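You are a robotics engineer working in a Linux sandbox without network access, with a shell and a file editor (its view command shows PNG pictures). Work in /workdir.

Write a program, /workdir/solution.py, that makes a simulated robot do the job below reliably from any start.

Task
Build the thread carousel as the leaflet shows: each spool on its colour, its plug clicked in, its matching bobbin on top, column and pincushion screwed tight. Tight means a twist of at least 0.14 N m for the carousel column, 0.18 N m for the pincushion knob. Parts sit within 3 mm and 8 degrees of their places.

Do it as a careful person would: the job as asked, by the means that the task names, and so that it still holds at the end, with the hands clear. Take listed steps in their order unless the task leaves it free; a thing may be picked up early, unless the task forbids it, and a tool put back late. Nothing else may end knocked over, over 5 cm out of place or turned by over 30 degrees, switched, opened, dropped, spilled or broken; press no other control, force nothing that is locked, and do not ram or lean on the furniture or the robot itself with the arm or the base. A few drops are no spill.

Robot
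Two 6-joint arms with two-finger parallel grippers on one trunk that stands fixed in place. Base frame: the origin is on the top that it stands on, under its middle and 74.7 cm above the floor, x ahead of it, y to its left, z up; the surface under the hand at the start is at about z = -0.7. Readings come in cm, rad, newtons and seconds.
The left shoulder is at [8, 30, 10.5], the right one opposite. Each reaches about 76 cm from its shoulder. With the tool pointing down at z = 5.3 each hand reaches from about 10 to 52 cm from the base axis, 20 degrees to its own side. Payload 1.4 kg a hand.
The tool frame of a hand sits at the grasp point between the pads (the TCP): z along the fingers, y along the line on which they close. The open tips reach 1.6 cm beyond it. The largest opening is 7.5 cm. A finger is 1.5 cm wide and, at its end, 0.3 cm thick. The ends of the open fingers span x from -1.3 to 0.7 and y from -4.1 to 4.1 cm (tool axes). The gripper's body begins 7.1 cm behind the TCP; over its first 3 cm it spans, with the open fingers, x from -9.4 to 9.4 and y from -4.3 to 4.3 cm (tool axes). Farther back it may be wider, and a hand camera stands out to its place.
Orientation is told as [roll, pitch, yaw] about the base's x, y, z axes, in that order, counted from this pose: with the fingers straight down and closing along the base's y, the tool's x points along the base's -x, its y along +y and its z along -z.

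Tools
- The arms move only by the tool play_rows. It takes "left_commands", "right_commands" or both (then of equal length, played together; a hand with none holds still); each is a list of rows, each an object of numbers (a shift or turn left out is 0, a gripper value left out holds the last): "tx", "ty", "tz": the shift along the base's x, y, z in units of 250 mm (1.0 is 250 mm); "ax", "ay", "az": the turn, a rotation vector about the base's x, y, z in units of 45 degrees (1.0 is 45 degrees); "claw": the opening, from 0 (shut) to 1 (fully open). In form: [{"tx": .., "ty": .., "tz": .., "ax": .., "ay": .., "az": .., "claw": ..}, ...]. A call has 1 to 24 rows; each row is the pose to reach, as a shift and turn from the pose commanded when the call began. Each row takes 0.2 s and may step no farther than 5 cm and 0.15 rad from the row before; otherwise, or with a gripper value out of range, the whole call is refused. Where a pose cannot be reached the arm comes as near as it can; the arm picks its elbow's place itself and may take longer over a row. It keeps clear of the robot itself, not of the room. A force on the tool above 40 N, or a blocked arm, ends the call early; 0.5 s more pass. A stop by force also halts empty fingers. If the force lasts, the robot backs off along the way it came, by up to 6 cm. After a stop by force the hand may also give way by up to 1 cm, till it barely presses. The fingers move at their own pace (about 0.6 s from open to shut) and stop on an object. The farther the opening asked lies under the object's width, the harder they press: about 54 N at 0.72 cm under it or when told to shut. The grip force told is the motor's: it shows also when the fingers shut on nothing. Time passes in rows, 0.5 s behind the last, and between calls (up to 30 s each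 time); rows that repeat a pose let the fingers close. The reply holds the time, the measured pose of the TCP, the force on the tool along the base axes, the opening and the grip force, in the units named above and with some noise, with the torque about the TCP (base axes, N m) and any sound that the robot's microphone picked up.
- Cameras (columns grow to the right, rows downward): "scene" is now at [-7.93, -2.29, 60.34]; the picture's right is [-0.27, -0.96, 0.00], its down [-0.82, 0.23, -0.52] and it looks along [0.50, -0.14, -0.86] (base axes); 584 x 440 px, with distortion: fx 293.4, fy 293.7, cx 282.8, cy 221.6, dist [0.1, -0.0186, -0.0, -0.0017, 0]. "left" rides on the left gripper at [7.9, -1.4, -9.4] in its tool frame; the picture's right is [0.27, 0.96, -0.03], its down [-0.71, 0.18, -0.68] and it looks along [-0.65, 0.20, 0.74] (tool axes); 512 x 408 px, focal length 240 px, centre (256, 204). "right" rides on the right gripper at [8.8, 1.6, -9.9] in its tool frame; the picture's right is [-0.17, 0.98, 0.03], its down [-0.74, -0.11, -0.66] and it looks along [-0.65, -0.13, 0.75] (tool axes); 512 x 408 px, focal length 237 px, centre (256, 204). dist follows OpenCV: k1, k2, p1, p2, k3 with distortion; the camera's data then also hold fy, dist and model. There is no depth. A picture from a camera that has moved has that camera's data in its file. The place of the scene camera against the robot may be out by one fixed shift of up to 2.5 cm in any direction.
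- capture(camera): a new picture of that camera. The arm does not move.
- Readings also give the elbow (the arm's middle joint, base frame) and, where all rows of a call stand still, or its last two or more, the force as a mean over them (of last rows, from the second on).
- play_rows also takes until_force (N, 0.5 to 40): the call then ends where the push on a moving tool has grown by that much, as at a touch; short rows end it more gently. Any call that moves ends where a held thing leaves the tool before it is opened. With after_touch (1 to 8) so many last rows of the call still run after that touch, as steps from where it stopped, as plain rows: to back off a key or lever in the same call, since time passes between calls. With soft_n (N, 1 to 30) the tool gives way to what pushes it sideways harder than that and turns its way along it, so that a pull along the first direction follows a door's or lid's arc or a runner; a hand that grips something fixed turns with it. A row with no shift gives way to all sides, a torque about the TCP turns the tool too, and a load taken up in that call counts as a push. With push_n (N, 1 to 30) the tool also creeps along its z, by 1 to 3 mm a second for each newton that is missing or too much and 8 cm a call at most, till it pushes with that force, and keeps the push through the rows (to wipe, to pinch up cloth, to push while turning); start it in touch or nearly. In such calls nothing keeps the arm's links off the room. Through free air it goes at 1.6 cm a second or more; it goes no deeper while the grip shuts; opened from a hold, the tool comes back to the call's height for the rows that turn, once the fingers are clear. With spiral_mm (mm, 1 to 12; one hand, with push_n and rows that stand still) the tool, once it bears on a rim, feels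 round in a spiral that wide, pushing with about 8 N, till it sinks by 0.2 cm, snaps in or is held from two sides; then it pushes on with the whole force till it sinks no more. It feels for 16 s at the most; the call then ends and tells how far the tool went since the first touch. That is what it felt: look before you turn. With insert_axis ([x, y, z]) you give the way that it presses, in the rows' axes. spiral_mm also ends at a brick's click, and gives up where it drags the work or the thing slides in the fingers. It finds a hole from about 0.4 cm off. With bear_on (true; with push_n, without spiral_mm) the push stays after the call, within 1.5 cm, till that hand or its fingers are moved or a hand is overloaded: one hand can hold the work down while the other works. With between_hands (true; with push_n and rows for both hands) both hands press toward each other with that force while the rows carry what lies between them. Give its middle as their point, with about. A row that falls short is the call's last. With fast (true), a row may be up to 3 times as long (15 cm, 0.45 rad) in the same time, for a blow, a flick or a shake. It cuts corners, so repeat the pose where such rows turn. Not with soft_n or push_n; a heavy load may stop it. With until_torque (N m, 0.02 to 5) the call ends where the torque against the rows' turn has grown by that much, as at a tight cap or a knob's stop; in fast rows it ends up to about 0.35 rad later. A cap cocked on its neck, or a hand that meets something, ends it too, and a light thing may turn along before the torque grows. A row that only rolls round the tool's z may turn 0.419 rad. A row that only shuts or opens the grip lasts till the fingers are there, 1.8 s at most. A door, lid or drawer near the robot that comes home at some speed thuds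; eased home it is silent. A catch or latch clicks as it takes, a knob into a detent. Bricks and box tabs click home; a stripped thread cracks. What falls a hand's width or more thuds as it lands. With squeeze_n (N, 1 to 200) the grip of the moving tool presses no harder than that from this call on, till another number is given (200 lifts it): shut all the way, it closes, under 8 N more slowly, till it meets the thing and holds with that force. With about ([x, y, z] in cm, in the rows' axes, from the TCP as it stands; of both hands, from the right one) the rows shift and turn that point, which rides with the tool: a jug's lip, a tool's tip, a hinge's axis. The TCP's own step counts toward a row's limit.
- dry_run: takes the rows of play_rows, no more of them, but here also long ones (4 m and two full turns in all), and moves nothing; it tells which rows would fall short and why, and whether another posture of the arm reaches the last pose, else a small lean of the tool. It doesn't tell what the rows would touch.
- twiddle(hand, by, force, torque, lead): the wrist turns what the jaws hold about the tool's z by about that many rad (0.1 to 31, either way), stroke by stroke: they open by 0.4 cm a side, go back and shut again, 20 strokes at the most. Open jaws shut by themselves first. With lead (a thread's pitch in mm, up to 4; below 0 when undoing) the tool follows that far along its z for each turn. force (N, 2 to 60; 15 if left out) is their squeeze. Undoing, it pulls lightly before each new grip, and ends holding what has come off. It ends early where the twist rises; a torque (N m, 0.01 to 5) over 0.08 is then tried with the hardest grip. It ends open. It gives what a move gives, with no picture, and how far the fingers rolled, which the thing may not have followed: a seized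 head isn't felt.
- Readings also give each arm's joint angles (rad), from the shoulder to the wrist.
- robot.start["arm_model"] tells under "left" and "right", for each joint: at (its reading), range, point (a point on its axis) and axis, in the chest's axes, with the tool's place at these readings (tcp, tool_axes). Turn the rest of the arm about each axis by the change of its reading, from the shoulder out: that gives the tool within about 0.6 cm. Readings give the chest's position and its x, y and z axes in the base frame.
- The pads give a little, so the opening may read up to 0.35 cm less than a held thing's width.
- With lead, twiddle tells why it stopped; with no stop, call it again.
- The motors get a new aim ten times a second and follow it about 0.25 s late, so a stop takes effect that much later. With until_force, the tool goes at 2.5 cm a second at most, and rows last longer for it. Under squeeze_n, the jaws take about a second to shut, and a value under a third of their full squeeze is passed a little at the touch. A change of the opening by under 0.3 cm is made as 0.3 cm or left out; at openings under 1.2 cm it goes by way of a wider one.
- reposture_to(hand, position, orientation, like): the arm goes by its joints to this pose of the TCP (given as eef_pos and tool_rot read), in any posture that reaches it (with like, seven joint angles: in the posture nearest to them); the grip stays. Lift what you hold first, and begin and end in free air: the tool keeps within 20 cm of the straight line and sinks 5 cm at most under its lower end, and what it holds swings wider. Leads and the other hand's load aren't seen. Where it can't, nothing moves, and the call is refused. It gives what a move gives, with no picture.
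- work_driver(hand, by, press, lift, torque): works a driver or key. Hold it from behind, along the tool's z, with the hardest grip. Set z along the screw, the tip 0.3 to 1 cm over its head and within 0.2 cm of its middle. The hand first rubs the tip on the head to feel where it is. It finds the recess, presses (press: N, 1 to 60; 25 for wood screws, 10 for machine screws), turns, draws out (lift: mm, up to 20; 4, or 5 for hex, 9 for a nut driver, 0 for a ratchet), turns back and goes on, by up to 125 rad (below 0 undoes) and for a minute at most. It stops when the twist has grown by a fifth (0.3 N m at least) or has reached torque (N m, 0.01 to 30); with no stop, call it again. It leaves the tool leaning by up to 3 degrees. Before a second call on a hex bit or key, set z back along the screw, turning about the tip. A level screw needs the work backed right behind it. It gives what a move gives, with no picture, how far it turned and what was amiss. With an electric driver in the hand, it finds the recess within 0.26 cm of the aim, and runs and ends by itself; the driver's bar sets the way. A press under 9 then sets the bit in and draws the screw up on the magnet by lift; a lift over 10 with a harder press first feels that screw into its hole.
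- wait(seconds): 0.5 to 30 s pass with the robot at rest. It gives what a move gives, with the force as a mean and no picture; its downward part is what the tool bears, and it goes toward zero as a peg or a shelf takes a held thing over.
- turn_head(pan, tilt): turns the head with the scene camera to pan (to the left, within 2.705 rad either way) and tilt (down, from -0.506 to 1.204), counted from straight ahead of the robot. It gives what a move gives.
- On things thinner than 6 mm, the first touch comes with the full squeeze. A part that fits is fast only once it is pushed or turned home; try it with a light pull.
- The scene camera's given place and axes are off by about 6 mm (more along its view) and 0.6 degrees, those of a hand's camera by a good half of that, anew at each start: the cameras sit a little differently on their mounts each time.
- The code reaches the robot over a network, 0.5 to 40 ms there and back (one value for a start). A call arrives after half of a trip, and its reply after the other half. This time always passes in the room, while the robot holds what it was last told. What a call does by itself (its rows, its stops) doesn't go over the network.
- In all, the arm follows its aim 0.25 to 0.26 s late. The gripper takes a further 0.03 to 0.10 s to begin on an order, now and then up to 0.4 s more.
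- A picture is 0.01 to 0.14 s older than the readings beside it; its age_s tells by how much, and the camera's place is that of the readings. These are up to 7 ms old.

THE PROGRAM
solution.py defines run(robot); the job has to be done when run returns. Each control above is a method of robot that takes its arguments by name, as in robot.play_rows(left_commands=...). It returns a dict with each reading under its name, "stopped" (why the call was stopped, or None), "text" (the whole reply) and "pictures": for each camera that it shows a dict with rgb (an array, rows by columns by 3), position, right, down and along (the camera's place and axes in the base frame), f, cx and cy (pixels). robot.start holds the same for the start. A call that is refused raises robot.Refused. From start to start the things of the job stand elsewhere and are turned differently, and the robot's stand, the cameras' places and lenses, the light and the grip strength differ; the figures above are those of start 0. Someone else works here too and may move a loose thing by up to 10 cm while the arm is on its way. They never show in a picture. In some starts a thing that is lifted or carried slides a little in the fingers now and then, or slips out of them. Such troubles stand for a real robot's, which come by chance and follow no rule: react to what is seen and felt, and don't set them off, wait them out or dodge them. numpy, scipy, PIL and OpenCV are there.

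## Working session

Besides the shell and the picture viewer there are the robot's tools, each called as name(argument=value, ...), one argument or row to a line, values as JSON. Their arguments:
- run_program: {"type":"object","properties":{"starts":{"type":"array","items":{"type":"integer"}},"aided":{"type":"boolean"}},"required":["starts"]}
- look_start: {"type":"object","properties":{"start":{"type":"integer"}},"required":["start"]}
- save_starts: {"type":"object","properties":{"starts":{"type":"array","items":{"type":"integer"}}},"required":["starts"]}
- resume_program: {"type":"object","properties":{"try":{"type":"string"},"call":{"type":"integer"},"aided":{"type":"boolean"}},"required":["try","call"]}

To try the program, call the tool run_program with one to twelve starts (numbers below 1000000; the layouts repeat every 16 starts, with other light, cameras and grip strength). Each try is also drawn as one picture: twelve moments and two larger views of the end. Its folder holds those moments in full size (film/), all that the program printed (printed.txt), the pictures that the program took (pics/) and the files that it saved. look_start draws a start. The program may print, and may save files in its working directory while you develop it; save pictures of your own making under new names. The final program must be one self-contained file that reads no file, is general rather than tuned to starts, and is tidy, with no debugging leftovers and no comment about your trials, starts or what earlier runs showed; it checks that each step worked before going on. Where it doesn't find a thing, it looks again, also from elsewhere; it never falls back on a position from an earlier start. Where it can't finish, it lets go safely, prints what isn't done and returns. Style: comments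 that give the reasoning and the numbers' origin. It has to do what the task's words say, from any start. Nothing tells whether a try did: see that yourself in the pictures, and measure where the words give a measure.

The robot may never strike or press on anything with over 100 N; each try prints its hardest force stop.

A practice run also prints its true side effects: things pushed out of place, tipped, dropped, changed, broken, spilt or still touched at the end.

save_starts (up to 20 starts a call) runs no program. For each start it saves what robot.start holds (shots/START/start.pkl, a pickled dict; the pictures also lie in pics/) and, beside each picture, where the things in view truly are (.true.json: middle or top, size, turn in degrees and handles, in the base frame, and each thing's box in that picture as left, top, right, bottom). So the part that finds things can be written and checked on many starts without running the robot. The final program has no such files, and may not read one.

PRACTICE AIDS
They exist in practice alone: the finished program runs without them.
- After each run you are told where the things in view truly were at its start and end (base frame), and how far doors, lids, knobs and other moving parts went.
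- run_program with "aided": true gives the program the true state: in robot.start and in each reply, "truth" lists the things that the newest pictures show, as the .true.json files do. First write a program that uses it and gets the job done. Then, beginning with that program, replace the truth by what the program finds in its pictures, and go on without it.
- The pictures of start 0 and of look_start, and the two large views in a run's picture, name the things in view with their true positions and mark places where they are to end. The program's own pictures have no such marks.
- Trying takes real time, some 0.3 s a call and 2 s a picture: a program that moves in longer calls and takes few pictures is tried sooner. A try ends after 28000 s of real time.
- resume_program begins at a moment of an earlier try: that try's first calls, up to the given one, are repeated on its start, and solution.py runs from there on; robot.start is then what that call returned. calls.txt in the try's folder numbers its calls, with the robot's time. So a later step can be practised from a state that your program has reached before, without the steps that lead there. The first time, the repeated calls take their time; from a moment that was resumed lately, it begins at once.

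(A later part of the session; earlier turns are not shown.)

```bash
cd /workdir && cat src/40_arm.py src/50_rig.py
```

```text
# ---------------------------------------------------------------- an arm

class Setback(Exception):
    """A step didn't work out; the caller looks again and starts it anew."""


class NoWay(Setback):
    """The arm can't get there; it hasn't moved."""


class Slipped(Setback):
    """What the hand held has left it."""


# Friction holds each joint this far short of its aim (rad), as the readings show after a slow move.
STICTION = np.array([0.004, 0.013, 0.010, 0.009, 0.011, 0.011])


class Arm:
    """Moves one hand by its true pose on the mat.

    The readings are off by how the arm is mounted and by a fixed angle in each joint (mount and offsets, fitted to
    the pictures), and by some play and sag (residue, taken from the latest picture).
    """

    def __init__(self, rig, side):
        start = rig.robot.start
        self.rig, self.side = rig, side
        self.inward = 1 if side == 'right' else -1  # the sense of a bearing toward the other arm
        self.chain = Chain(start['arm_model'][side], np.array(start['chest position']))
        self.aim = self.reading  # rows count from the pose last commanded, which the robot doesn't tell
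        self.mount, self.offsets, self.residue, self.sag = rig.stand, np.zeros(6), Pose(), np.zeros(6)
        self.records = []  # postures as read, each with the hand's pose as seen
        self.camera = self.reading.inv @ View(start['pictures'][side]).pose
        self.shapes = {}
        self.held, self.grip = None, None  # the thing in the fingers, and its pose in tool axes

    def value(self, name):
        return self.rig.state[f'{self.side}_{name}']

    @property
    def other(self):
        return next(arm for arm in self.rig.arms if arm is not self)

    @property
    def gap(self):
        return self.value('finger_gap')

    @property
    def reading(self):
        return Pose(self.value('eef_pos'), Rotation.from_euler('xyz', self.value('tool_rot')).as_matrix() @ DOWN)

    @property
    def posture(self):
        reading = self.reading
        return self.chain.posture(reading.p, reading.R)

    @property
    def pose(self):
        return Pose(*self.places(self.posture))

    @property
    def foot(self):
        return self.mount(self.chain.foot)

    def places(self, postures):
        """The hand's true place and axes at postures as read."""
        p, R = self.chain.tool(postures + self.offsets)
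        return self.mount(p) + self.residue.p, self.residue.R @ self.mount.R @ R

    def postures(self, poses):
        """The postures, as read, at which the hand truly has these poses."""
        back = self.mount.inv
        p, R = np.array([pose.p for pose in poses]), np.array([pose.R for pose in poses])
        return self.chain.posture(back(p - self.residue.p), back.R @ self.residue.R.T @ R) - self.offsets

    def margin(self, postures):
        return np.minimum(self.chain.margin(postures), self.chain.margin(postures + self.offsets))

    def shape(self, gap=None):
        gap = round(self.gap if gap is None else gap, 1)
        if gap not in self.shapes:
            self.shapes[gap] = HandShape(gap, self.camera)
        return self.shapes[gap]

    # ---- clearance

    def limbs(self, posture=None):
        """The arm as solids, for the other one to keep clear of: its links, then its hand."""
        posture = self.posture if posture is None else posture
        shoulder, elbow, wrist, hub = self.mount(self.chain.joints(posture))
        hand, hinge = Pose(*self.places(posture)), self.mount.R @ self.chain.hinge(posture)
        return [Solid.rod(shoulder, elbow, 4.5), Solid.rod(elbow, wrist, 6), Solid.rod(wrist, hub, 4),
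                Solid.rod(hub, hub + 6 * hinge, 3.5), Solid.rod(hub, hand((-4.4, 0, -11)), 3.5),
                Solid.rod(hand((-2, 0, -12)), hand(self.camera.p), 2.4),
                Solid(hand @ Pose((-4, 0, -6.5)), 5.4, self.gap / 2 + 4, 4),
                Solid(hand @ Pose((-1.7, 0, -0.5)), 2.4, self.gap / 2 + 1, 2.1)]

    def clearance(self, postures, solids, gap=None, load=None):
        """How near the hand, its wrist and its load come to the solids and to the arm's own upper link."""
        balls = self.shape(gap).balls
        if load is not None:
            balls = np.vstack([balls, np.c_[load, np.zeros(len(load))]])
        p, R = self.places(postures)
        joints = self.mount(self.chain.joints(postures))
        motor = joints[:, 3] + 5.5 * self.chain.hinge(postures) @ self.mount.R.T
        forearm = [joints[:, 1] * share + joints[:, 2] * (1 - share) for share in (0, 0.3, 0.65, 1)]
        points = np.concatenate([p[:, None] + balls[:, :3] @ R.transpose(0, 2, 1), np.stack([motor] + forearm, 1)], 1)
        radii = np.r_[balls[:, 3], 4, 4, 5, 6, 6]
        link = unit(joints[:, 1] - joints[:, 0])[:, None]
        hand = points[:, :-4] - joints[:, :1]
        along = np.clip((hand * link).sum(2), 0, self.chain.lengths[0])[..., None]
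        nearest = (norm(hand - along * link) - radii[:-4]).min(1) - 3.2
        for solid in solids:
            rows = np.minimum(solid.distance(p - 7 * R[:, :, 2]) - 15, solid.distance(joints[:, 2]) - 32) < nearest
            if rows.any():
                nearest[rows] = np.minimum(nearest[rows], (solid.distance(points[rows]) - radii).min(1))
        return nearest

    def load(self):
        """Points over the held thing, in tool axes."""
        return None if self.held is None else np.vstack([s.corners()[::3] for s in self.held.shape.solids(self.grip)])

    # ---- moving

    def rows(self, postures):
        p, R = self.chain.tool(np.array(postures))
        turns = turn_of(R @ self.aim.R.T)
        for before, vector in zip(turns, turns[1:]):  # the robot blends the vectors, so they must not flip at half a turn
            if norm(vector - before) > np.pi:
                vector -= 2 * np.pi * unit(vector)
        moves = np.c_[(p - self.aim.p) / 25, turns / (45 * DEG)]
        return [dict(zip(('tx', 'ty', 'tz', 'ax', 'ay', 'az'), move)) for move in moves.tolist()]

    def play(self, postures, gap=None, **options):
        """Commands postures, one a row. The robot counts anew from where a move was cut short."""
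        for first in range(0, len(postures), 24):
            batch = postures[first:first + 24]
            rows = self.rows(batch)
            if gap is not None:
                rows = [dict(row, claw=float(np.clip(gap / WIDEST, 0, 1))) for row in rows]
            reply = self.rig.call('play_rows', **{f'{self.side}_commands': rows}, **options)
            trouble = reply['stopped'] or next((reply[key] for key in reply if 'out of reach' in key), None)
            self.aim = self.reading if trouble else Pose(*self.chain.tool(batch[-1]))
            if self.held is not None and self.gap < 0.15:
                raise Slipped(f'the {self.held} slipped out')
            if trouble:
                raise Setback(f'the {self.side} arm stopped: {trouble}')

    def paced(self, stops, pace=1.0):
        """Postures along straight lines in joint space, no farther apart than a row may step (5 cm, 0.15 rad)."""
        postures = []
        for a, b in zip(stops, stops[1:]):
            p, R = self.chain.tool(np.linspace(a, b, 13))
            angle = norm(turn_of(R[1:] @ R[:-1].transpose(0, 2, 1))).max()
            count = int(12 * max(norm(np.diff(p, axis=0)).max() / 4.5, angle / 0.14) / pace) + 1
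            postures += list(np.linspace(a, b, count + 1)[1:])
        return np.array(postures)

    @property
    def aimed(self):
        return self.chain.posture(self.aim.p, self.aim.R)

    def routes(self, start, goal):
        """Ways to try, as postures to pass: straight, lifted from the shoulder, by the rest posture, then by chance."""
        def lifted(posture, by):
            return posture - by * np.eye(6)[1]

        def drawn_in(posture, roll):
            return np.r_[posture[0], self.rest[1:5], roll]

        yield []
        for by in (0.12, 0.25, 0.4, 0.6):
            yield [lifted((start + goal) / 2, by)]
            yield [lifted(start, by), lifted(goal, by)]
        yield [drawn_in(start, start[5]), drawn_in(goal, goal[5])]
        chance = np.random.default_rng(0)
        for wide in np.linspace(0.15, 0.7, 120):
            yield [lifted(end, wide / 2) + wide * chance.normal(size=6) * [0.5, 0.5, 0.7, 0.7, 0.7, 1] for end in (start, goal)]

    def travel(self, goal, gap=None):
        """Takes the arm to a posture by a way that keeps 2 cm from everything, or what its two ends allow."""
        start, load, solids = self.aimed, self.load(), self.rig.obstacles() + self.other.limbs()
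        if self.other.held is not None:
            solids += self.other.held.shape.solids(self.other.pose @ self.other.grip)
        wide = max(self.gap, gap or 0)
        ends = self.clearance(np.array([start, goal]), solids, wide, load)
        best = (-FAR, None)
        for stops in self.routes(start, goal):
            stops = [start, *(np.clip(stop, self.chain.low + 0.05, self.chain.high - 0.05) for stop in stops), goal]
            way = self.paced(stops, 0.4)
            gone = np.cumsum(norm(np.diff(self.chain.tool(np.vstack([start, way]))[0], axis=0)))
            wanted = np.minimum(2.0, np.minimum(ends[0] + 0.15 * gone, ends[1] + 0.15 * (gone[-1] - gone)) - 0.3)
            spare = (self.clearance(way, solids, wide, load) - wanted).min()
            if spare > max(best[0], -1.0) and self.can_do(way[np.linspace(0, len(way) - 1, min(len(way), 24)).astype(int)]):
                best = (spare, stops)
            if best[0] >= 0:
                break
        if best[1] is None:
            raise NoWay(f'the {self.side} arm finds no free way')
        way = self.paced(best[1])
        before = way[-2] if len(way) > 1 else start
        self.play([*way[:-1], goal + 0.3 * (before - goal), goal], gap)  # the last step is split, to come in gently

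    def can_do(self, postures):
        """Asks the robot, which knows its own body better than the solids here."""
        try:
            reply = self.rig.robot.dry_run(**{f'{self.side}_commands': self.rows(postures)})
        except self.rig.robot.Refused:
            return False
        return not any('fall short' in key for key in reply)

    @property
    def rest(self):
        """Drawn back and raised, the hand over the arm's own part of the mat."""
        return np.array([0.15 * self.inward, -2.25, 2.0, -0.25, 0, 0])

    def line(self, goal, step=1.5, start=None):
        """Postures along the straight line to a pose."""
        start = start or self.pose
        count = int(max(norm(goal.p - start.p) / step, start.angle_to(goal) / 0.09)) + 1
        postures = self.postures([start.toward(goal, (k + 1) / count) for k in range(count)])
        return np.clip(postures, self.chain.low, self.chain.high - 0.025)

    def glide(self, goal, step=1.5, gap=None):
        """Moves straight to a pose, each joint aimed ahead by what its friction holds it back."""
        postures = self.line(goal, step)
        lead = 0.8 * STICTION * np.tanh(np.diff(np.vstack([self.posture, postures]), axis=0) / 0.002)
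        self.play(self.paced([self.aimed, *(postures + self.sag + lead)]), gap)

    @staticmethod
    def shiver(count, first=1.7, last=0.0):
        """Aims that swing to and fro by a little more than friction holds. Dying away, they leave each joint in the
        middle of its dead band, some 0.3 mm from the aim instead of 3. Neighbouring joints swing against each other,
        which keeps the fingertips nearly still."""
        size = np.linspace(first, last, count) * (-1.0) ** np.arange(count)
        return np.outer(size, STICTION * [1, 1, -1, 1, -1, 1])

    def settle(self, goal):
        """Brings the hand exactly to a nearby pose in free air."""
        postures = self.line(goal)
        aim = postures[-1] + self.sag
        self.play(self.paced([self.aimed, *(postures[:-1] + self.sag), *(aim + self.shiver(8))]))
        self.sag += 0.6 * np.clip(postures[-1] - self.posture, -0.02, 0.02)

    def fingers(self, gap, squeeze=None):
        self.play([self.aimed], gap, **({'squeeze_n': squeeze} if squeeze else {}))

    # ---- seeing

    def look(self):
        """Takes a picture, and from the mat's lines in it learns where the hand truly is."""
        view = View(self.rig.robot.capture(camera=self.side)['pictures'][self.side])
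        view.arm, view.posture, view.pose = self, self.posture, self.pose @ self.camera
        self.anchor(view)
        if view.anchored and self.records:
            hand = view.pose @ self.camera.inv
            if len(self.records) < 30 and min(norm(view.posture - posture) for posture, _ in self.records) > 0.4:
                self.records.append((view.posture, hand))
                self.calibrate()
            self.is_at(hand)
        return view

    def screen(self, view):
        """Marks what the gripper, the furniture and the arms hide in a picture."""
        view.sight = np.minimum(view.frame(), self.shape().sight(view))
        view.screen(self.rig.stand(self.rig.leaflet(CARD)), 0.1, 4)
        for solid in self.rig.furniture()[:len(self.rig.fixtures)] + self.other.limbs()[:6] + self.limbs(view.posture)[:1]:
            view.screen(solid.corners())

    def anchor(self, view):
        self.screen(view)
        strokes = strokes_of(view.rgb)
        places = view.on_plane(strokes.mean(1), 0)
        strokes = strokes[view.shows(places) & self.rig.on_mat(places)] if len(strokes) else strokes
        seen = pose_on_grid(view, strokes, *((0.3, 0.01) if self.records else (1.5, 0.07)))
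        view.pose, view.anchored = seen or view.pose, seen is not None

    def calibrate(self):
        """Fits the arm's mount and its joints' offsets to the records; what is left is about 1 mm and 0.3 degrees."""
        postures, hands = zip(*self.records)
        seen_p, seen_R = np.array([hand.p for hand in hands]), np.array([hand.R for hand in hands])
        self.residue = Pose()

        def misses(x):
            self.mount = self.rig.stand.turned(x[3:6] * DEG, self.rig.stand(self.chain.foot)).shifted(x[:3])
            self.offsets = x[6:] * [0.1, 0.5, 0.5, 3, 3, 3] * DEG
            p, R = self.places(np.array(postures))
            return np.r_[x, (p - seen_p).ravel() / 0.12, turn_of(R @ seen_R.transpose(0, 2, 1)).ravel() / 0.005]

        self.misses = misses(least_squares(misses, np.zeros(12), loss='soft_l1', f_scale=2, max_nfev=12).x)

    def look_at(self, spot, distance, avoid=None):
        """Takes a picture of a spot from as steep above as the arm allows, away from the direction to avoid."""
        ray = unit([-0.5, 0, 0.87])  # in tool axes: passes just before the fingertips
        axes = [turn(tilt) @ turn(yaw * EZ) @ DOWN for tilt in lattice(0.75, 0.25) for yaw in np.arange(18) * 20 * DEG]
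        poses = [Pose(spot - R @ (self.camera.p + distance * ray), R) for R in axes]
        postures, rays = self.postures(poses), np.array(axes) @ ray
        cost = np.arccos(-rays[:, 2]) + 0.12 * norm(postures - self.posture)
        if avoid is not None:
            cost -= 3 * np.minimum(norm(rays - avoid), 0.6)
        solids = self.rig.obstacles() + self.other.limbs()
        for k in [k for k in np.argsort(cost) if self.margin(postures[k]) > 0.08][:60]:
            if poses[k].p[2] > 9 and self.clearance(postures[k:k + 1], solids, load=self.load())[0] > 3:
                try:
                    self.travel(postures[k])
                    return self.look()
                except NoWay:
                    continue

    def is_at(self, pose):
        self.residue = Pose()
        model = self.pose
        self.residue = Pose(pose.p - model.p, pose.R @ model.R.T)

    def find_camera(self, pictures):
        """The camera sits some mm from where its data say; the open fingers in its pictures tell where."""
        fingers = Wire([chain(side, 0.15) for side in pair(FINGER_OUTLINE, self.gap)])
        views = [View(picture) for picture in pictures]
        for view in views:
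            view.pose = self.camera
        guesses = [Pose(self.camera.axis * k) for k in np.arange(-1.2, 1.3, 0.3)]
        shifts = lattice(1.2, 0.06, *self.camera.R.T[:2])
        pose = max((view.search(fingers, guesses, shifts, blur=2)[0] for view in views[:3]), key=lambda r: r[0])[1]
        pose = fit(views, fingers, pose, [0.4] * 3 + [0.003] * 3, Pose(), reaches=(5, 3, 2, 1.5, 1.5))
        self.finger_score = [view.scores(fingers, pose)[0] for view in views], pose.p
        self.camera, self.shapes = pose.inv @ self.camera, {}


# ---------------------------------------------------------------- the robot on its mat

# The leaflet is an A3 card that leans back by 30 degrees; its frame is at the middle of its lower edge.
CARD = np.array([(0, -21, 0), (0, 21, 0), (0, 21, 29.7), (0, -21, 29.7)])
LEAFLET = Wire([chain(CARD[[0, 1, 2, 3, 0]], 1.0)], 0.8)
MAT_HALF, MAT_FRONT, MAT_BACK = 56, -59, 20  # the mat's edges from the leaflet's foot, less 3 cm


class Rig:
    """The robot's two arms, where it stands on the mat, and what is around it."""

    def __init__(self, robot):
        self.robot, self.state, self.sounds = robot, dict(robot.start), []
        ruling = sum(ruling_of(View(robot.start['pictures'][side])) for side in ('left', 'right'))
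        self.stand = Pose(0.5 * EZ, turn(-np.angle(ruling) / 4 * EZ))  # the robot's base frame on the mat
        self.arms = [Arm(self, 'left'), Arm(self, 'right')]
        self.bench = Bench(self)
        self.leaflet = None
        # In the base frame: the camera's mast with its foot, and each arm's plate and first motor.
        self.fixtures = [Solid(Pose(), 5.2, 3), Solid.rod(0 * EZ, np.array([-8.0, 0, 58]), 2.6)]
        for arm in self.arms:
            self.fixtures += [Solid(Pose(arm.chain.foot), 4.2, 11, 1.2), Solid(Pose(arm.chain.foot), 5.2, 13)]

    def call(self, name, **arguments):
        reply = getattr(self.robot, name)(**arguments)
        self.state.update(reply)
        self.sounds += [str(reply[key]) for key in reply if 'sound' in key or 'heard' in key]
        return reply

    @property
    def desk(self):
        """A frame on the mat, square to it, at the middle of the leaflet's foot."""
        return Pose(self.stand(self.leaflet.p) * [1, 1, 0])

    def furniture(self):
        solids = [Solid(self.stand @ solid.pose, *solid.half) for solid in self.fixtures]
        if self.leaflet:
            solids += [Solid(self.stand @ self.leaflet @ Pose((4, 0, 14)), 4.1, 21.1, 16),
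                       Solid(self.desk.shifted(80 * EY), 200, 10, 200)]  # the wall, 10 cm or more left of the mat
        return solids

    def obstacles(self, but=()):
        return [Solid(Pose(-10 * EZ), 300, 300, 10)] + self.furniture() + self.bench.solids(but)

    def on_mat(self, points):
        local = self.desk.inv(points)
        return (np.abs(local[..., 1]) < MAT_HALF) & (local[..., 0] > MAT_FRONT) & (local[..., 0] < MAT_BACK)

    def find_leaflet(self):
        """Looks for the leaflet with the head camera: it is in the arms' way, and it tells where the wall is."""
        for pan, tilt in ((0, 0.8), (0.35, 0.8), (-0.35, 0.8), (0, 0.6)):
            self.call('turn_head', pan=pan, tilt=tilt)
            view = View(self.robot.capture(camera='scene')['pictures']['scene'])
            guesses = [Pose((55, 0, 0.5), turn(yaw * DEG * EZ) @ self.stand.R.T @ turn(30 * DEG * EY))
                       for yaw in range(-12, 13, 2)]
            poses = [fit([view], LEAFLET, pose, [3, 3, 0.7, 0.02, 0.03, 0.1], reaches=(6, 4, 3, 2, 2))
                     for _, pose in view.search(LEAFLET, guesses, lattice(32, 0.7), blur=2)[:4]]
            pose = max(poses, key=lambda pose: view.scores(LEAFLET, pose)[0])
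            if view.scores(LEAFLET, pose)[0] > 0.55:
                self.leaflet = pose
                return
        raise Setback('the leaflet is not to be seen')

    def refine_leaflet(self, views):
        """The head camera is good to 3 cm only, and parts stand that near the leaflet."""
        pose = self.stand @ self.leaflet
        for view in views:
            view.sight = np.minimum(view.frame(), view.arm.shape().sight(view))
        shifts = lattice(5, 0.3)
        foot = Pose((*pose.p[:2], 0.45), swing(EY, unit(pose.R[:, 1] * [1, 1, 0])) @ turn(30 * DEG * EY))
        guesses = [foot.turned(yaw * DEG * EZ, foot.p) for yaw in (-3, -1.5, 0, 1.5, 3)]
        scores = np.array([sum(view.scores(LEAFLET, guess, shifts, 2) for view in views) for guess in guesses])
        k, j = np.unravel_index(scores.argmax(), scores.shape)
        pose = fit(views, LEAFLET, guesses[k].shifted(shifts[j]), [1, 1, 0.02, 0, 0, 0.03], reaches=(5, 3, 2))
        self.leaflet = self.stand.inv @ pose
        for view in views:
            view.arm.screen(view)

    def set_up(self):
        """Finds the cameras on their brackets, the leaflet, and the arms' errors. Gives pictures of the whole mat."""
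        for arm in self.arms:
            arm.travel(arm.rest, WIDEST)
        self.find_leaflet()
        rough = self.survey()
        for arm in self.arms:
            arm.find_camera([view.picture for view in rough if view.arm is arm])
        self.calibrate([view for view in rough if view.anchored])
        views = [View(view.picture) for view in rough]
        for view, old in zip(views, rough):
            view.arm, view.posture, view.pose = old.arm, old.posture, Pose(*old.arm.places(old.posture)) @ old.arm.camera
            view.arm.anchor(view)
        self.refine_leaflet(views)
        return views

    def survey(self):
        """Pictures of the whole mat from some 30 cm up, each by the nearer hand."""
        views = []
        for arm in self.arms:
            for bearing, reach in ((-0.75, 32), (-0.35, 50), (0.05, 27), (0.1, 55), (0.55, 50), (0.75, 30), (1.35, 25)):
                spot = self.stand(arm.chain.foot + reach * heading(np.array(bearing * arm.inward)))
                view = arm.look_at(spot, 33) if self.on_mat(spot) else None
                views += [view] if view else []
            arm.travel(arm.rest)
        return views

    def calibrate(self, views):
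        """Fits the robot's stand on the mat and each joint's offset to the camera poses that the grid gave."""
        hands = [view.pose @ view.arm.camera.inv for view in views]
        hubs = np.array([hand(-view.arm.chain.hand) for hand, view in zip(hands, views)])
        read = np.array([view.arm.chain.joints(view.posture)[3] for view in views])
        # The grid tells places only up to whole squares: take the stand at which all wrists agree on the squares' phase.
        stands = [self.stand.turned(yaw * EZ, self.stand.p) for yaw in np.arange(-8, 8, 0.2) * DEG]
        phases = np.array([np.exp(2j * np.pi / CELL * (hubs - stand(read))).sum(0) for stand in stands])
        best = np.abs(phases[:, :2]).sum(1).argmax()
        self.stand = stands[best].shifted(np.angle(phases[best]) * CELL / 2 / np.pi)
        for view, hand, squares in zip(views, hands, np.round((hubs - self.stand(read)) / CELL)):
            view.arm.records.append((view.posture, hand.shifted(-squares * [CELL, CELL, 0])))
        for arm in self.arms:
            if len(arm.records) < 3:
                raise Setback(f'the {arm.side} camera does not make out the mat')
            arm.calibrate()
        left, right = (arm.foot for arm in self.arms)
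        middle = Pose((left + right) / 2, swing(EY, unit((left - right) * [1, 1, 0])))
        self.stand = middle @ Pose(-sum(arm.chain.foot for arm in self.arms) / 2)
```

```bash
cd /workdir && cat src/60_bench.py src/70_plan.py src/80_hand.py dev/x_1.py dev/build.sh
```

```text
# ---------------------------------------------------------------- finding the things

# Ranges of hue (degrees) and saturation against the grey mat, with room for the light's cast.
PAINTS = {'red': (-25, 17, 0.35, 9), 'yellow': (43, 70, 0.45, 9), 'green': (90, 165, 0.2, 9), 'blue': (-165, -105, 0.25, 9),
          'purple': (-85, -30, 0.25, 9), 'wood': (27, 50, 0.2, 0.62), 'brown': (8, 36, 0.18, 0.9)}
CREAM = np.array([2.33, 0.33, -1.67], np.float32)  # lightness plus twice the warmth: a plug has 6 % more red than blue
THREADS = ('red', 'yellow', 'green', 'blue')
# Each kind's shape, and the tilts (degrees from upright) at which it can rest on the mat, the usual one first.
KINDS = {'base': (BASE, [0]), 'block': (BLOCK, [90]), 'column': (COLUMN, [91, 0]), 'dish': (DISH, [0]),
         'knob': (KNOB, [0, 62, 90]), 'spool': (SPOOL, [0, 90]), 'bobbin': (BOBBIN, [0, 90]),
         'plug': (PLUG, [96]), 'thimble': (THIMBLE, [0, 98])}


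def painted(colours, paint):
    low, high, least, most = PAINTS[paint]
    hue, saturation = np.angle(colours, True), np.abs(colours)
    return (hue > low) & (hue < high) & (saturation > least) & (saturation < most)


class Thing:
    def __init__(self, kind, paint=None):
        self.kind, self.paint = kind, paint
        self.shape, self.tilts = KINDS[kind]
        self.pose = None  # None while it is held or lost
        self.seat = None  # its pose on the base, once it is fitted

    def __str__(self):
        return f'{self.paint} {self.kind}' if self.kind in ('spool', 'bobbin') else self.kind

    def resting(self, tilt, count):
        """The ways it can rest over the origin at a tilt, in so many directions if that shows."""
        R = turn(tilt * DEG * EY)
        faces = [R, R @ turn(90 * DEG * EZ)] if self.kind == 'block' else [R]
        poses = [Pose(-min(s.corners()[:, 2].min() for s in self.shape.solids(Pose(R=R))) * EZ, R) for R in faces]
        yaws = np.linspace(0, 2 * np.pi, count if tilt or self.kind == 'base' else 1, endpoint=False)
        return [pose.turned(yaw * EZ, pose.p) for pose in poses for yaw in yaws]

    def likeness(self, view, pose):
        score = view.scores(self.shape, pose)[0]
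        if self.kind != 'plug':
            return score
        # A plug's edges are faint, but all along it is lighter and warmer than the mat on both sides.
        stations = np.linspace(-1.5, 1.5, 11)
        axis = pose(np.outer(stations, EZ))
        out = np.outer(PLUG.radius_at(stations) + 0.3, unit(np.cross(pose.axis, pose.p - view.pose.p)))
        middle, *sides = (np.log(sample(view.image, view.project(axis + k * out)) + 6) @ CREAM for k in (0, 1, -1))
        return 0.7 * score + 0.45 * np.mean(np.tanh((middle - np.max(sides, 0)) / 0.08) * view.shows(axis))

    def refit(self, views, pose, reaches=(3, 2, 1.5, 1.5)):
        """Slides and turns a resting pose onto the views' edges; gives its score over the views that show it."""
        views = [view for view in views if view.share(self.shape, pose) > 0.6 * self.shape.least_seen]
        if not views:
            return 0, pose
        pose = fit(views, self.shape, pose, [1, 1, 0, 0, 0, 0.3], reaches=reaches)
        weights = [(view.share(self.shape, pose) / view.grain(pose.p)) ** 2 + 1e-9 for view in views]
        usual = abs(pose.axis[2] - np.cos(self.tilts[0] * DEG)) < 0.05
        return np.average([self.likeness(view, pose) for view in views], weights=weights) * (1 if usual else 0.85), pose

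    def match(self, view, views, pixel, tilts=None):
        """The resting pose near a pixel's ray that fits best, with its score."""
        size = max(self.shape.height, 2 * self.shape.radius)
        results = []
        for tilt in tilts or self.tilts:
            poses = [pose.shifted(view.on_plane(pixel, pose.p[2]) * [1, 1, 0]) for pose in self.resting(tilt, 30)]
            grain = view.grain(poses[0].p)
            step = max(size / 22, 1.2 * grain)
            blur = min(int(0.7 * step / grain), 5)
            for _, pose in view.search(self.shape, poses, lattice(0.45 * size, step), blur)[:3]:
                score, pose = self.refit([view], pose, (2 + 2 * blur, 2 + blur, 2))
                turns = {'base': (72, 144, 216, 288), 'plug': (180,), 'column': (180,)}.get(self.kind, ())
                results += [(score, pose)] + [self.refit([view], pose.turned(a * DEG * EZ, pose.p)) for a in turns]
        results = [self.refit(views, pose) for _, pose in sorted(results, key=lambda result: -result[0])[:3]]
        return max(results, key=lambda result: result[0])


class Bench:
    """What lies where on the mat."""

    def __init__(self, rig):
        self.rig = rig
        self.things = [Thing('base', 'wood'), Thing('block', 'brown'), Thing('column', 'wood'), Thing('dish', 'yellow'),
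                       Thing('knob', 'purple'), *(Thing(kind, paint) for kind in ('spool', 'bobbin') for paint in THREADS),
                       *(Thing('plug') for _ in THREADS), Thing('thimble')]
        self.base = self.things[0]

    def all(self, kind):
        return [thing for thing in self.things if thing.kind == kind]

    def solids(self, but=()):
        return [solid for thing in self.things if thing.pose and thing not in but for solid in thing.shape.solids(thing.pose)]

    def unknown(self, view):
        """The pixels that look at the mat, and that no known thing accounts for."""
        if view.open_mat is None:
            places = view.on_plane(np.indices(view.sight.shape[::-1]).T.astype(float), 1.5)
            view.open_mat = view.shows(places) & self.rig.on_mat(places) & (norm(places - view.pose.p) < 60)
            view.colour = view.colours(view.open_mat if view.open_mat.any() else view.sight >= 0)
        mask = view.open_mat.copy()
        for solid in self.solids():
            mask &= ~view.patch(solid.corners(), int(0.2 / view.grain(solid.pose.p)) + 2)
        return mask

    def blobs(self, view, paint):
        """Patches of a paint that nothing accounts for: sharpness of the view there, area (cm2), view and pixel."""
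        mask = (self.unknown(view) & painted(view.colour, paint)).astype(np.uint8)
        mask = cv2.morphologyEx(cv2.morphologyEx(mask, cv2.MORPH_OPEN, np.ones((2, 2))), cv2.MORPH_CLOSE, np.ones((7, 7)))
        _, _, stats, middles = cv2.connectedComponentsWithStats(mask)
        grains = [view.grain(view.on_plane(middle, 1)) for middle in middles]
        return [(1 / grain, count * grain ** 2, view, middle)
                for grain, count, middle in zip(grains, stats[:, cv2.CC_STAT_AREA], middles)][1:]

    def spots(self, view):
        """Light or dark spots of about a centimetre that nothing accounts for: strength, view and pixel."""
        gy, gx = np.gradient(cv2.GaussianBlur(np.log(view.image + 6) @ CREAM, (0, 0), 3))
        (gxy, gxx), gyy = np.gradient(gx), np.gradient(gy, axis=0)
        bend = np.abs(gxx + gyy) / 2 - np.hypot((gxx - gyy) / 2, gxy)  # the lesser curvature: edges and lines have none
        peaks = (bend == cv2.dilate(bend, np.ones((13, 13)))) & (bend > 0.001) & self.unknown(view)
        pixels = np.argwhere(peaks & (np.abs(view.colour) < 0.25))[:, ::-1].astype(float)
        free = np.min([solid.distance(view.on_plane(pixels, 1)) for solid in self.rig.furniture()], 0) > 0.5
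        return [(sample(bend, pixel), view, pixel) for pixel in pixels[free]]

    def find(self, thing, views):
        """Looks for a painted thing in some pictures, among what no other thing accounts for."""
        face = 1.6 * thing.shape.radius * max(thing.shape.height, 1.6 * thing.shape.radius)
        blobs = [blob for view in views for blob in self.blobs(view, thing.paint) if blob[1] > 0.2 * face]
        best = (0.45, None)
        for _, _, view, pixel in sorted(blobs, key=lambda b: -b[0] * min(b[1] / face, 1.5 * face / b[1]))[:4]:
            best = max(best, thing.match(view, views, pixel), key=lambda result: result[0])
            if best[0] > 0.7:
                break
        thing.score, thing.pose = best

    def find_pale(self, views):
        """Looks for the missing ones among the white plugs and the steel thimble, which have no colour to go by."""
        tried, found = [], []
        for _, view, pixel in sorted((spot for view in views for spot in self.spots(view)), key=lambda spot: -spot[0]):
            place = view.on_plane(pixel, 1)
            if sum(norm(place - other) < 2.5 for other in tried) < 2 and len(tried) < 30:
                tried.append(place)
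                found += [(*self.all(kind)[0].match(view, views, pixel), kind) for kind in ('plug', 'thimble')]
        self.found = found
        taken = []
        for score, pose, kind in sorted(found, key=lambda result: -result[0]):
            missing = [thing for thing in self.all(kind) if thing.pose is None]
            if score > 0.42 and missing and all(norm(pose.p - other) > 2 for other in taken):
                missing[0].score, missing[0].pose = score, pose
                taken.append(pose.p)

    def find_all(self, views):
        for thing in self.things:
            if thing.pose is None and thing.paint:
                self.find(thing, views)
        self.find_pale(views)

    def follow(self, thing, view):
        """Corrects a loose thing's pose from a close picture; False if it isn't there."""
        turned = [thing.pose.turned(np.pi * EZ, thing.pose.p)] * (thing.kind == 'plug')  # its ends look alike from afar
        guesses = [pose for _, pose in view.search(thing.shape, [thing.pose] + turned, lattice(0.7, 0.07))]
        score, pose = max((thing.refit([view], pose) for pose in [thing.pose] + guesses), key=lambda result: result[0])
        note('follow', thing, score, pose.p - thing.pose.p, pose.angle_to(thing.pose) / DEG, view.anchored)
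        if score > 0.36:
            thing.pose = pose
        return score > 0.36

    def follow_carousel(self, view):
        """Corrects the carousel's pose, and the hand's against it, from a close picture; False if it isn't there."""
        arm, fitted = view.arm, [thing for thing in self.things if thing.seat]
        shape = Assembly([(BASE, Pose())] + [(thing.shape, thing.seat) for thing in fitted])
        sight = view.sight.copy()
        for solid in arm.held.shape.solids(arm.pose @ arm.grip) if arm.held else ():
            view.screen(solid.corners())
        guess = view.search(shape, [self.base.pose], lattice(0.8, 0.08))[0][1]
        loose = [1, 1, 0.04, 0.003, 0.003, 0.1] if view.anchored else [1, 1, 0.3, 0.01, 0.01, 0.1]
        seen = fit([view], shape, guess, loose, reaches=(5, 3, 2, 1.5, 1.5))
        score = view.scores(shape, seen)[0]
        view.sight = sight
        note('carousel', score, seen.p - self.base.pose.p, turn_of(seen.R @ self.base.pose.R.T) / DEG, view.anchored)
        if score < 0.4:
            return False
        if view.anchored:
            self.base.pose = Pose(seen.p * [1, 1, 0], swing(seen.axis, EZ) @ seen.R)
        view.pose = self.base.pose @ seen.inv @ view.pose
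        arm.is_at(view.pose @ arm.camera.inv)
        for thing in fitted:
            thing.pose = self.base.pose @ thing.seat
        return True


# ---------------------------------------------------------------- choosing grips

# Where the pads pinch each kind (cm over its foot), and how far back from the fingertips.
PINCH = {'column': (6.6, 0.8), 'spool': (3.3, 0.8), 'plug': (1.94, 0.45), 'bobbin': (0.72, 0.4), 'thimble': (1.15, 0.6),
         'dish': (0.85, 0.5), 'knob': (2.6, 0.7)}


def square(pose, across):
    """A round thing's pose, spun about its own axis until its y points as near a direction as it can."""
    x = unit(np.cross(across, pose.axis))
    return Pose(pose.p, np.array([x, np.cross(pose.axis, x), pose.axis]).T)


class Grasp:
    """A way for an arm to hold a thing at a pose: closing across its axis, with the fingers leaning against that axis.

    At lean 0 the hand comes from the thing's top; below 0 its camera's side sinks toward the thing's foot.
    """

    def __init__(self, arm, thing, lean, across):
        self.arm, self.thing, self.lean, self.across = arm, thing, lean, across
        height, back = PINCH[thing.kind]
        self.width = 2 * max(thing.shape.radius * (thing.kind != 'column'), 1.25 * (thing.kind == 'column'))
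        self.grip = (Pose(thing.shape.at(height), turn(lean * DEG * EY) @ DOWN) @ Pose((0.15, 0, back - TIP))).inv
        self.gap, self.cost = min(self.width + 1.7, WIDEST), np.inf

    def hand(self, pose):
        return square(pose, self.across) @ self.grip.inv


def grasps(arm, thing, pose, leans, lift):
    """For each lean the best grasp at a pose, from which the hand can also rise straight by lift."""
    if abs(pose.axis[2]) > 0.9:
        directions = heading(np.arange(24) * 15 * DEG)
    else:
        directions = np.outer([1, -1], unit(np.cross(EZ, pose.axis)))
    options = [Grasp(arm, thing, lean, across) for lean in leans for across in directions]
    hands = [option.hand(pose) for option in options]
    low, high = arm.postures(hands), arm.postures([hand.shifted(lift * EZ) for hand in hands])
    margin = np.minimum(arm.margin(low), arm.margin(high))
    able = np.nonzero((margin > 0.06) & (norm(low - high) < 1.5) & (np.array([hand.axis[2] for hand in hands]) < 0))[0]
    best = {}
    if len(able):
        mat, *solids = arm.rig.obstacles([thing])
        gap = options[0].gap
        room = np.minimum(arm.clearance(low[able], solids, gap), arm.clearance(high[able], solids, gap))
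        balls = arm.shape(gap).balls
        balls = balls[balls[:, 2] < -1]  # the fingertips are meant to come near the mat
        for k, free in zip(able, room):
            option = options[k]
            free = min(free, (hands[k](balls[:, :3])[:, 2] - balls[:, 3]).min() - 0.3)
            if free > 0.15:
                option.cost = 0.6 / min(free, 3) + 0.1 / min(margin[k], 0.5) + 0.1 * low[k, 5] ** 2 + 0.7 * (1 + hands[k].axis[2])
                option.free, option.margin = free, margin[k]
                if option.lean not in best or option.cost < best[option.lean].cost:
                    best[option.lean] = option
    return best


def carry(rig, thing, start, goal, lift, leans):
    """The best pair of grasps that takes a thing from one pose to another in one grip: cost, pick and place."""
    best = (np.inf, None, None)
    for arm in rig.arms:
        picks = grasps(arm, thing, start, leans, 4)
        for lean, place in (grasps(arm, thing, goal, list(picks), lift) if picks else {}).items():
            if picks[lean].cost + place.cost < best[0]:
                best = (picks[lean].cost + place.cost, picks[lean], place)
    return best


# ---------------------------------------------------------------- taking and placing

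def hover(arm, pose, heights, gap=None):
    """Travels to above a pose, at the first of the heights that the arm reaches."""
    postures = arm.postures([pose.shifted(height * EZ) for height in heights])
    able = arm.margin(postures) > 0.03
    if not able.any():
        raise NoWay(f'the {arm.side} arm does not reach there')
    arm.travel(postures[able.argmax()], gap)


def pick(grasp):
    arm, thing = grasp.arm, grasp.thing
    bench = arm.rig.bench
    hover(arm, grasp.hand(thing.pose), (7, 5.5, 4), grasp.gap)
    for lift in (2.8, 0):
        if not bench.follow(thing, arm.look()):
            thing.pose = None
            raise Setback(f'the {thing} is not where it was')
        arm.settle(grasp.hand(thing.pose).shifted(lift * EZ))
    bench.follow(thing, arm.look())
    note('at grasp', (arm.pose.inv @ thing.pose).p - grasp.grip.p)
    arm.fingers(0, 200)
    note('gap', arm.gap, arm.value('gripper_force'))
    grip = arm.pose.inv @ thing.pose
    arm.grip = square(Pose(grip.p * [1, 0, 1], swing(EZ, unit(grip.axis * [1, 0, 1]))), EY)
    arm.held, thing.pose = thing, None
    see_grip(arm, arm.look())
    arm.glide(arm.pose.shifted(3 * EZ))
    see_grip(arm, arm.look())


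def see_grip(arm, view):
    """Measures how the thing lies in the fingers."""
    hand, shape = view.pose @ arm.camera.inv, arm.held.shape
    was = hand @ arm.grip
    pose = fit([view], shape, was, [0.08, 0.05, 0.08, 0.02, 0.1, 0.02], axes=hand.R, reaches=(4, 3, 2, 1.5, 1.5))
    note('grip', arm.held, view.scores(shape, pose)[0], (pose.p - was.p) @ hand.R, turn_of(swing(was.axis, pose.axis)) @ hand.R / DEG, arm.gap)
    arm.grip = square(hand.inv @ pose, EY)
def align(arm, seat, across, h):
    for k in range(4):
        v=arm.look(); arm.rig.bench.follow_carousel(v); see_grip(arm,v)
        goal=square(arm.rig.bench.base.pose@seat,across).shifted(h*EZ); foot=arm.held.shape.at(0)
        e=(arm.pose@arm.grip)(foot)-goal(foot); note('align',e)
        if norm(e[:2])<.07 and abs(e[2])<.3: break
        arm.settle(goal@arm.grip.inv)
def down(arm,seat,across,hs,name):
    goal=square(arm.rig.bench.base.pose@seat,across); foot=arm.held.shape.at(0)
    for h in hs:
        ps=arm.line(goal.shifted(h*EZ)@arm.grip.inv,.12)
        arm.play(list(ps+arm.sag+arm.shiver(len(ps),1.1,1.1))+list(ps[-1]+arm.sag+(-1)**len(ps)*arm.shiver(3,.8,0)))
        REC.capture(camera=arm.side)
        note('down',h,(arm.pose@arm.grip)(foot)-goal(foot),arm.value('ft_force'),tr(name),tr('base'))
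def experiment(robot):
    rig=Rig(robot); views=rig.set_up(); B=rig.bench; B.find_all(views)
    note([str(t) for t in B.things if t.pose is None])
    sp=B.all('spool')[3]; seat=Pose(POSTS[4]+2.25*EZ)
    c,pk,pl=carry(rig,sp,sp.pose,B.base.pose@seat,4,range(-30,21,10)); arm=pk.arm; note('plan',c,arm.side,pk.lean,pk.free,pl.free)
    pick(pk); hover(arm,pl.hand(B.base.pose@seat),(5,4)); align(arm,seat,pl.across,2.9)
    down(arm,seat,pl.across,(1.8,.8,0,-.3),'blue silk spool')
    sp.seat=seat; sp.pose=B.base.pose@seat; arm.held=None; arm.fingers(pk.gap); arm.glide(arm.pose.shifted(4*EZ)); B.follow_carousel(arm.look())
    seat=Pose(POSTS[4]+(4.5-1.46+1.85)*EZ); o=[]
    for p in B.all('plug'):
        o.append(carry(rig,p,p.pose,B.base.pose@seat,3,range(-64,-48,2))); note('plug',p.pose.p,p.pose.axis,o[-1][0])
    c,pk,pl=min(o,key=lambda x:x[0]); p=pk.thing
    if pk.arm is not arm: arm.travel(arm.rest)
    arm=pk.arm; note('plan',c,arm.side,pk.lean,pk.free,pl.free)
    pick(pk); hover(arm,pl.hand(B.base.pose@seat),(4,3)); align(arm,seat,pl.across,2.0)
    down(arm,seat,pl.across,(1.0,.5,0,-.3,-.6,-1,-1.4),'plug')
    arm.play([arm.posture+arm.sag]); see_grip(arm,arm.look())
    p.seat=seat; p.pose=B.base.pose@seat; arm.held=None; arm.fingers(pk.gap); arm.glide(arm.pose.shifted(3*EZ)); B.follow_carousel(arm.look()); note(tr('plug'))
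    arm.travel(arm.rest)
#!/bin/bash
cd /workdir; if [ "$1" = final ]; then cat src/*.py > solution.py; else cat src/*.py dev/rec.py "$@" > solution.py; fi; python3 -m py_compile solution.py && wc -l solution.py
```

```bash
cd /workdir && cat dev/rec.py dev/lib.py dev/mont.py dev/t13.py dev/t14.py; ls runs/010_start10 | head -50; ls pics start0/pics
```

```text
# ---- dev only
import pickle, time, traceback, sys
np.set_printoptions(precision=2, suppress=True, linewidth=220)
class Recorder:
    def __init__(s, robot):
        s.robot, s.start, s.Refused, s.n = robot, robot.start, robot.Refused, 0
        s.f = open('log.pkl', 'wb'); pickle.dump(dict(robot.start), s.f); s.truth = robot.start.get('truth'); s.t=0
        s.known = set(robot.start) | {'text', 'pictures', 'stopped', 'truth', 'taken'}
    def __getattr__(s, name):
        def call(**kw):
            t=time.time()
            try: r = getattr(s.robot, name)(**kw)
            except s.Refused as e:
                pickle.dump((name, kw, str(e)), s.f); s.f.flush(); s.n += 1
                note('REFUSED', name, str(e)[:200]); raise
            finally: s.t+=time.time()-t
            s.n += 1
            pickle.dump((name, kw, dict(r)), s.f); s.f.flush()
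            if r.get('truth'): s.truth = r['truth']
            ex = {k: v for k, v in r.items() if k not in s.known and 'joints allow' not in k and 'mean force' not in k}
            if name == 'dry_run': ex = {k: v for k, v in ex.items() if 'short' in k}
            if ex or r.get('stopped'): note('   reply', name, r.get('stopped'), str(ex)[:300])
            return r
        return call
NOTES = None; REC = None; RIG = [None]
def note(*a):
    t = RIG[0].state['clock'] if RIG[0] else 0
    print(f'[{REC.n if REC else 0} {t:.0f}s]', *[round(float(x), 3) if isinstance(x, (float, np.floating)) else x for x in a], file=NOTES or sys.stdout, flush=True)
_init = Rig.__init__
def _i(self, robot): self.state = dict(robot.start); RIG[0] = self; _init(self, robot)
Rig.__init__ = _i
_run = globals().get('run')
def run(robot):
    global NOTES, REC
    NOTES = open('notes.txt', 'w'); REC = Recorder(robot); t = time.time()
    try: globals().get('experiment', _run)(REC)
    except Exception: note(traceback.format_exc()); print(traceback.format_exc()[-600:])
    print(f'real {time.time()-t:.0f} in calls {REC.t:.0f} cpu {time.process_time():.0f} calls {REC.n}')
def tr(name, k=None):
    T = [t for t in REC.truth or [] if name in t['name']]
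    return [(t['centre'], t['yaw'], t['tilt']) for t in T]
SHOW = []
_look = Arm.look
def _l(self):
    v = _look(self); _flush(); SHOW.append((v, REC.n)); return v
def _flush():
    while SHOW:
        v, n = SHOW.pop(); rig = RIG[0]; a = v.arm
        im = cv2.resize((255 * (v.rgb[..., ::-1] / 255) ** .75).astype(np.uint8), None, fx=2, fy=2, interpolation=cv2.INTER_CUBIC)
        items = [(t.shape, t.pose, (0, 0, 255)) for t in rig.bench.things if t.pose] + ([(a.held.shape, v.pose @ a.camera.inv @ a.grip, (255, 0, 255))] if a.held else [])
        for shape, pose, c in items:
            if unit(pose.p - v.pose.p) @ v.pose.axis > .2:
                P, uv, _ = v.trace(shape, pose)
                for x, y in np.round(uv[v.shows(P)] * 2 + .5).astype(int) if len(P) else (): im[y, x] = c
        cv2.imwrite(f'v{n:04d}.jpg', im, [cv2.IMWRITE_JPEG_QUALITY, 92, cv2.IMWRITE_JPEG_SAMPLING_FACTOR, cv2.IMWRITE_JPEG_SAMPLING_FACTOR_444])
_call = Rig.call
def _c(self, name, **k): _flush(); return _call(self, name, **k)
Arm.look = _l; Rig.call = _c
import glob,pickle,json,time,sys,os
for _f in sorted(glob.glob('/workdir/src/*.py')): exec(compile(open(_f).read(),_f,'exec'))
np.set_printoptions(precision=2,suppress=True,linewidth=200)
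def rpy(a): return Rotation.from_euler('xyz', a).as_matrix() @ DOWN
def crop(v,P,half,items=(),size=240,label='',g=.75):
    u,w=v.project(np.array(P,float)); h=half/v.grain(np.array(P,float)); k=-size/2/h; M=np.array([[k,0,size/2-k*u],[0,k,size/2-k*w]])
    im=cv2.warpAffine(v.rgb[...,::-1],M,(size,size),flags=cv2.INTER_CUBIC); im=(255*(im/255.)**g).astype(np.uint8)
    for it in items:
        for q in v.trace(it[0],it[1])[1]:
            x,y=np.round(M@np.r_[q,1]).astype(int)
            if 0<=x<size and 0<=y<size: im[y,x]=it[2] if len(it)>2 else (0,0,255)
    cv2.putText(im,str(label),(3,12),0,.42,(0,255,255),1); return im
def sheet(ims,c=8,o='/workdir/tmp/m.png'):
    ims=list(ims); c=min(c,len(ims))
    while len(ims)%c: ims.append(ims[0]*0)
    cv2.imwrite(o,np.vstack([np.hstack(ims[i:i+c]) for i in range(0,len(ims),c)]))
def last(k=-1): return sorted(glob.glob('/workdir/runs/*'),key=lambda s:int(os.path.basename(s).split('_')[0]))[k]
def load(run):
    f=open((run if os.path.isdir(str(run)) else glob.glob(f'/workdir/runs/{int(run):03d}_*')[0])+'/log.pkl','rb'); start=pickle.load(f); calls=[]
    while True:
        try: calls.append(pickle.load(f))
        except Exception: return start,calls
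class Fake:
    """kinematic stand-in: moves as told, returns the start pictures"""
    class Refused(Exception): pass
    def __init__(s,n):
        s.start=pickle.load(open(f'/workdir/shots/{n}/start.pkl','rb')); s.state={k:v for k,v in s.start.items() if k!='pictures'}; s.state['stopped']=None
    def capture(s,camera): return {'pictures':{camera:s.start['pictures'][camera]}}
    def turn_head(s,**k): return s.state
    def dry_run(s,**k): return {}
    def play_rows(s,**k):
        for side in ('left','right'):
            if side+'_commands' in k:
                r=k[side+'_commands'][-1]; s.state['clock']+=.5+.2*len(k[side+'_commands'])
                s.state[side+'_eef_pos']=np.array(s.state[side+'_eef_pos'])+25*np.array([r['tx'],r['ty'],r['tz']])
                R=turn(np.array([r['ax'],r['ay'],r['az']])*45*DEG)@rpy(s.state[side+'_tool_rot'])
                s.state[side+'_tool_rot']=Rotation.from_matrix(R@DOWN).as_euler('xyz')
        return s.state
class End(BaseException): pass
class Replay:
    class Refused(Exception): pass
    def __init__(s,run,upto=None): s.start,s.calls=load(run); s.n=0; s.upto=upto or len(s.calls); s.truth=s.start.get('truth')
    def __getattr__(s,name):
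        def call(**kw):
            if s.n>=s.upto: raise End('end')
            n,k,r=s.calls[s.n]
            if n!=name: raise End(f'diverged at {s.n}: {n} vs {name}')
            s.n+=1
            if isinstance(r,str): raise s.Refused(r)
            if r.get('truth'): s.truth=r['truth']
            return r
        return call
def shots(run):
    """(index, camera, picture, state, truth) of each capture"""
    start,calls=load(run); st=dict(start); out=[]
    for i,(n,k,r) in enumerate(calls):
        if isinstance(r,str) or n=='dry_run': continue
        if n=='capture': out.append((i+1,k['camera'],r['pictures'][k['camera']],dict(st),r.get('truth')))
        else: st.update(r)
    return start,out
def note(*a): print(*a)
def surveyed(run):
    """rig and views as after set_up, from a survey run's out.pkl, and the truth in the mat frame (roughly)"""
    V,P,A=pickle.load(open(run+'/out.pkl','rb')); rp=Replay(run); r=Rig(rp); r.stand=Pose(*P[0])@Pose((-6*('009_' in run),0,0)); r.leaflet=Pose(*P[1])
    for a,x in zip(r.arms,A): a.mount=Pose(x[0],x[1]); a.offsets=x[2]; a.camera=Pose(x[3],x[4])
    views=[]
    for side,pic,p,R,sight in V:
        v=View(pic); v.pose=Pose(p,R); v.sight=sight; v.arm=r.arms[side=='right']; v.anchored=True; v.posture=v.arm.postures([v.pose@v.arm.camera.inv])[0]; views.append(v)
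    T={}
    for t in rp.start['truth']+[t for n,k,x in rp.calls if n=='capture' for t in x['truth']]: T[(t['name'],*np.round(np.array(t['centre'])/1.5))]=t
    return r,views,list(T.values())
#!/usr/bin/env python3
import sys,cv2,numpy as np,argparse
ap=argparse.ArgumentParser(); ap.add_argument('f',nargs='+'); ap.add_argument('-s',type=float,default=1); ap.add_argument('-c',type=int,default=3)
ap.add_argument('-r',action='store_true'); ap.add_argument('-o',default='/workdir/tmp/m.png'); ap.add_argument('--crop',type=int,nargs=4); ap.add_argument('-g',type=float,default=1)
a=ap.parse_args(); ims=[]
for f in a.f:
    im=cv2.imread(f)
    if a.crop: im=im[a.crop[1]:a.crop[3],a.crop[0]:a.crop[2]]
    if a.r: im=im[::-1,::-1]
    if a.g!=1: im=(255*(im/255.)**a.g).astype(np.uint8)
    im=cv2.resize(im,None,fx=a.s,fy=a.s,interpolation=cv2.INTER_CUBIC if a.s>=1 else cv2.INTER_AREA)
    cv2.putText(im,f.split('/')[-1][:-4],(3,14),0,.45,(0,255,255),1); ims.append(im)
h=max(i.shape[0] for i in ims); w=max(i.shape[1] for i in ims); c=min(a.c,len(ims)); n=-(-len(ims)//c)
o=np.zeros((n*h,c*w,3),np.uint8)
for k,i in enumerate(ims): o[k//c*h:k//c*h+i.shape[0],k%c*w:k%c*w+i.shape[1]]=i
cv2.imwrite(a.o,o)
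exec(open('/workdir/dev/lib.py').read())
rig=Rig(Replay(10)); views=rig.set_up(); B=rig.bench; B.find_all(views)
L=range(-76,-48,2)
for p in B.all('plug')+B.all('column'):
    for a in rig.arms: print(p,p.pose.p,a.side,{k:(round(float(g.free),1),round(float(g.margin),2)) for k,g in grasps(a,p,p.pose,L,4).items()})
for k,sp in enumerate(B.all('spool')): sp.pose=B.base.pose@Pose(POSTS[k+1]+2.25*EZ)
p.pose=B.base.pose@Pose(7.125*EZ); p=B.all('plug')[0]
for k in range(1,5):
    for a in rig.arms: t=time.time(); print(k,a.side,{k:(round(float(g.free),1),round(float(g.margin),2)) for k,g in grasps(a,p,B.base.pose@Pose(POSTS[k]+4.89*EZ),L,3).items()},round(time.time()-t,2))
exec(open('/workdir/dev/lib.py').read())
rig=Rig(Fake(10)); rig.stand=Pose()
for a in rig.arms: a.mount=Pose()
a=rig.arms[1]; B=rig.bench; balls=a.shape(3.4).balls; balls=balls[balls[:,2]<-1]
for kind,z in (('plug',6.89),('column',7.125)):
  p=B.all(kind)[0]
  for lean in (-75,-70,-65,-60,-55,-50):
    g=Grasp(a,p,lean,EY); h=g.hand(Pose((35,-30,z))); low=h(balls[:,:3])[:,2]-balls[:,3]
    P=p.resting(p.tilts[0],1)[0]; h2=g.hand(P); low2=h2(balls[:,:3])[:,2]-balls[:,3]
    print(kind,lean,'place low',low.min().round(1),balls[low.argmin()],'pick low',low2.min().round(1),balls[low2.argmin()],'r ok',[r for r in range(10,70,3) if a.margin(a.postures([g.hand(Pose((6+r,-30,z)))]))[0]>.06])
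p=B.all('plug')[0]
print('pick lean -62; rows r, cols yaw of pin vs radial')
for r in range(12,56,4):
    print(r,''.join('#' if a.margin(a.postures([Grasp(a,p,-62,P.R[:,1]).hand(P.shifted([6+r,-30,dz])) for dz in (0,3)])).min()>.06 else '.' for P in np.roll(p.resting(96,36),18)),
      ''.join('#' if a.margin(a.postures([Grasp(a,p,-62,heading(np.array((y+90)*DEG))).hand(Pose([6+r,-30,6.9+dz])) for dz in (0,3)])).min()>.06 else '.' for y in range(-180,180,10)))
calls.txt
film
film.png
log.pkl
notes.txt
pics
printed.txt
solution.py
v0010.jpg
v0013.jpg
v0016.jpg
v0019.jpg
v0022.jpg
v0025.jpg
v0028.jpg
v0033.jpg
v0036.jpg
v0039.jpg
v0042.jpg
v0045.jpg
v0048.jpg
v0051.jpg
v0057.jpg
v0059.jpg
v0061.jpg
v0063.jpg
v0065.jpg
v0068.jpg
v0070.jpg
v0072.jpg
pics:

start0/pics:
000_left.json
000_left.png
000_right.json
000_right.png
000_scene.json
000_scene.png
```

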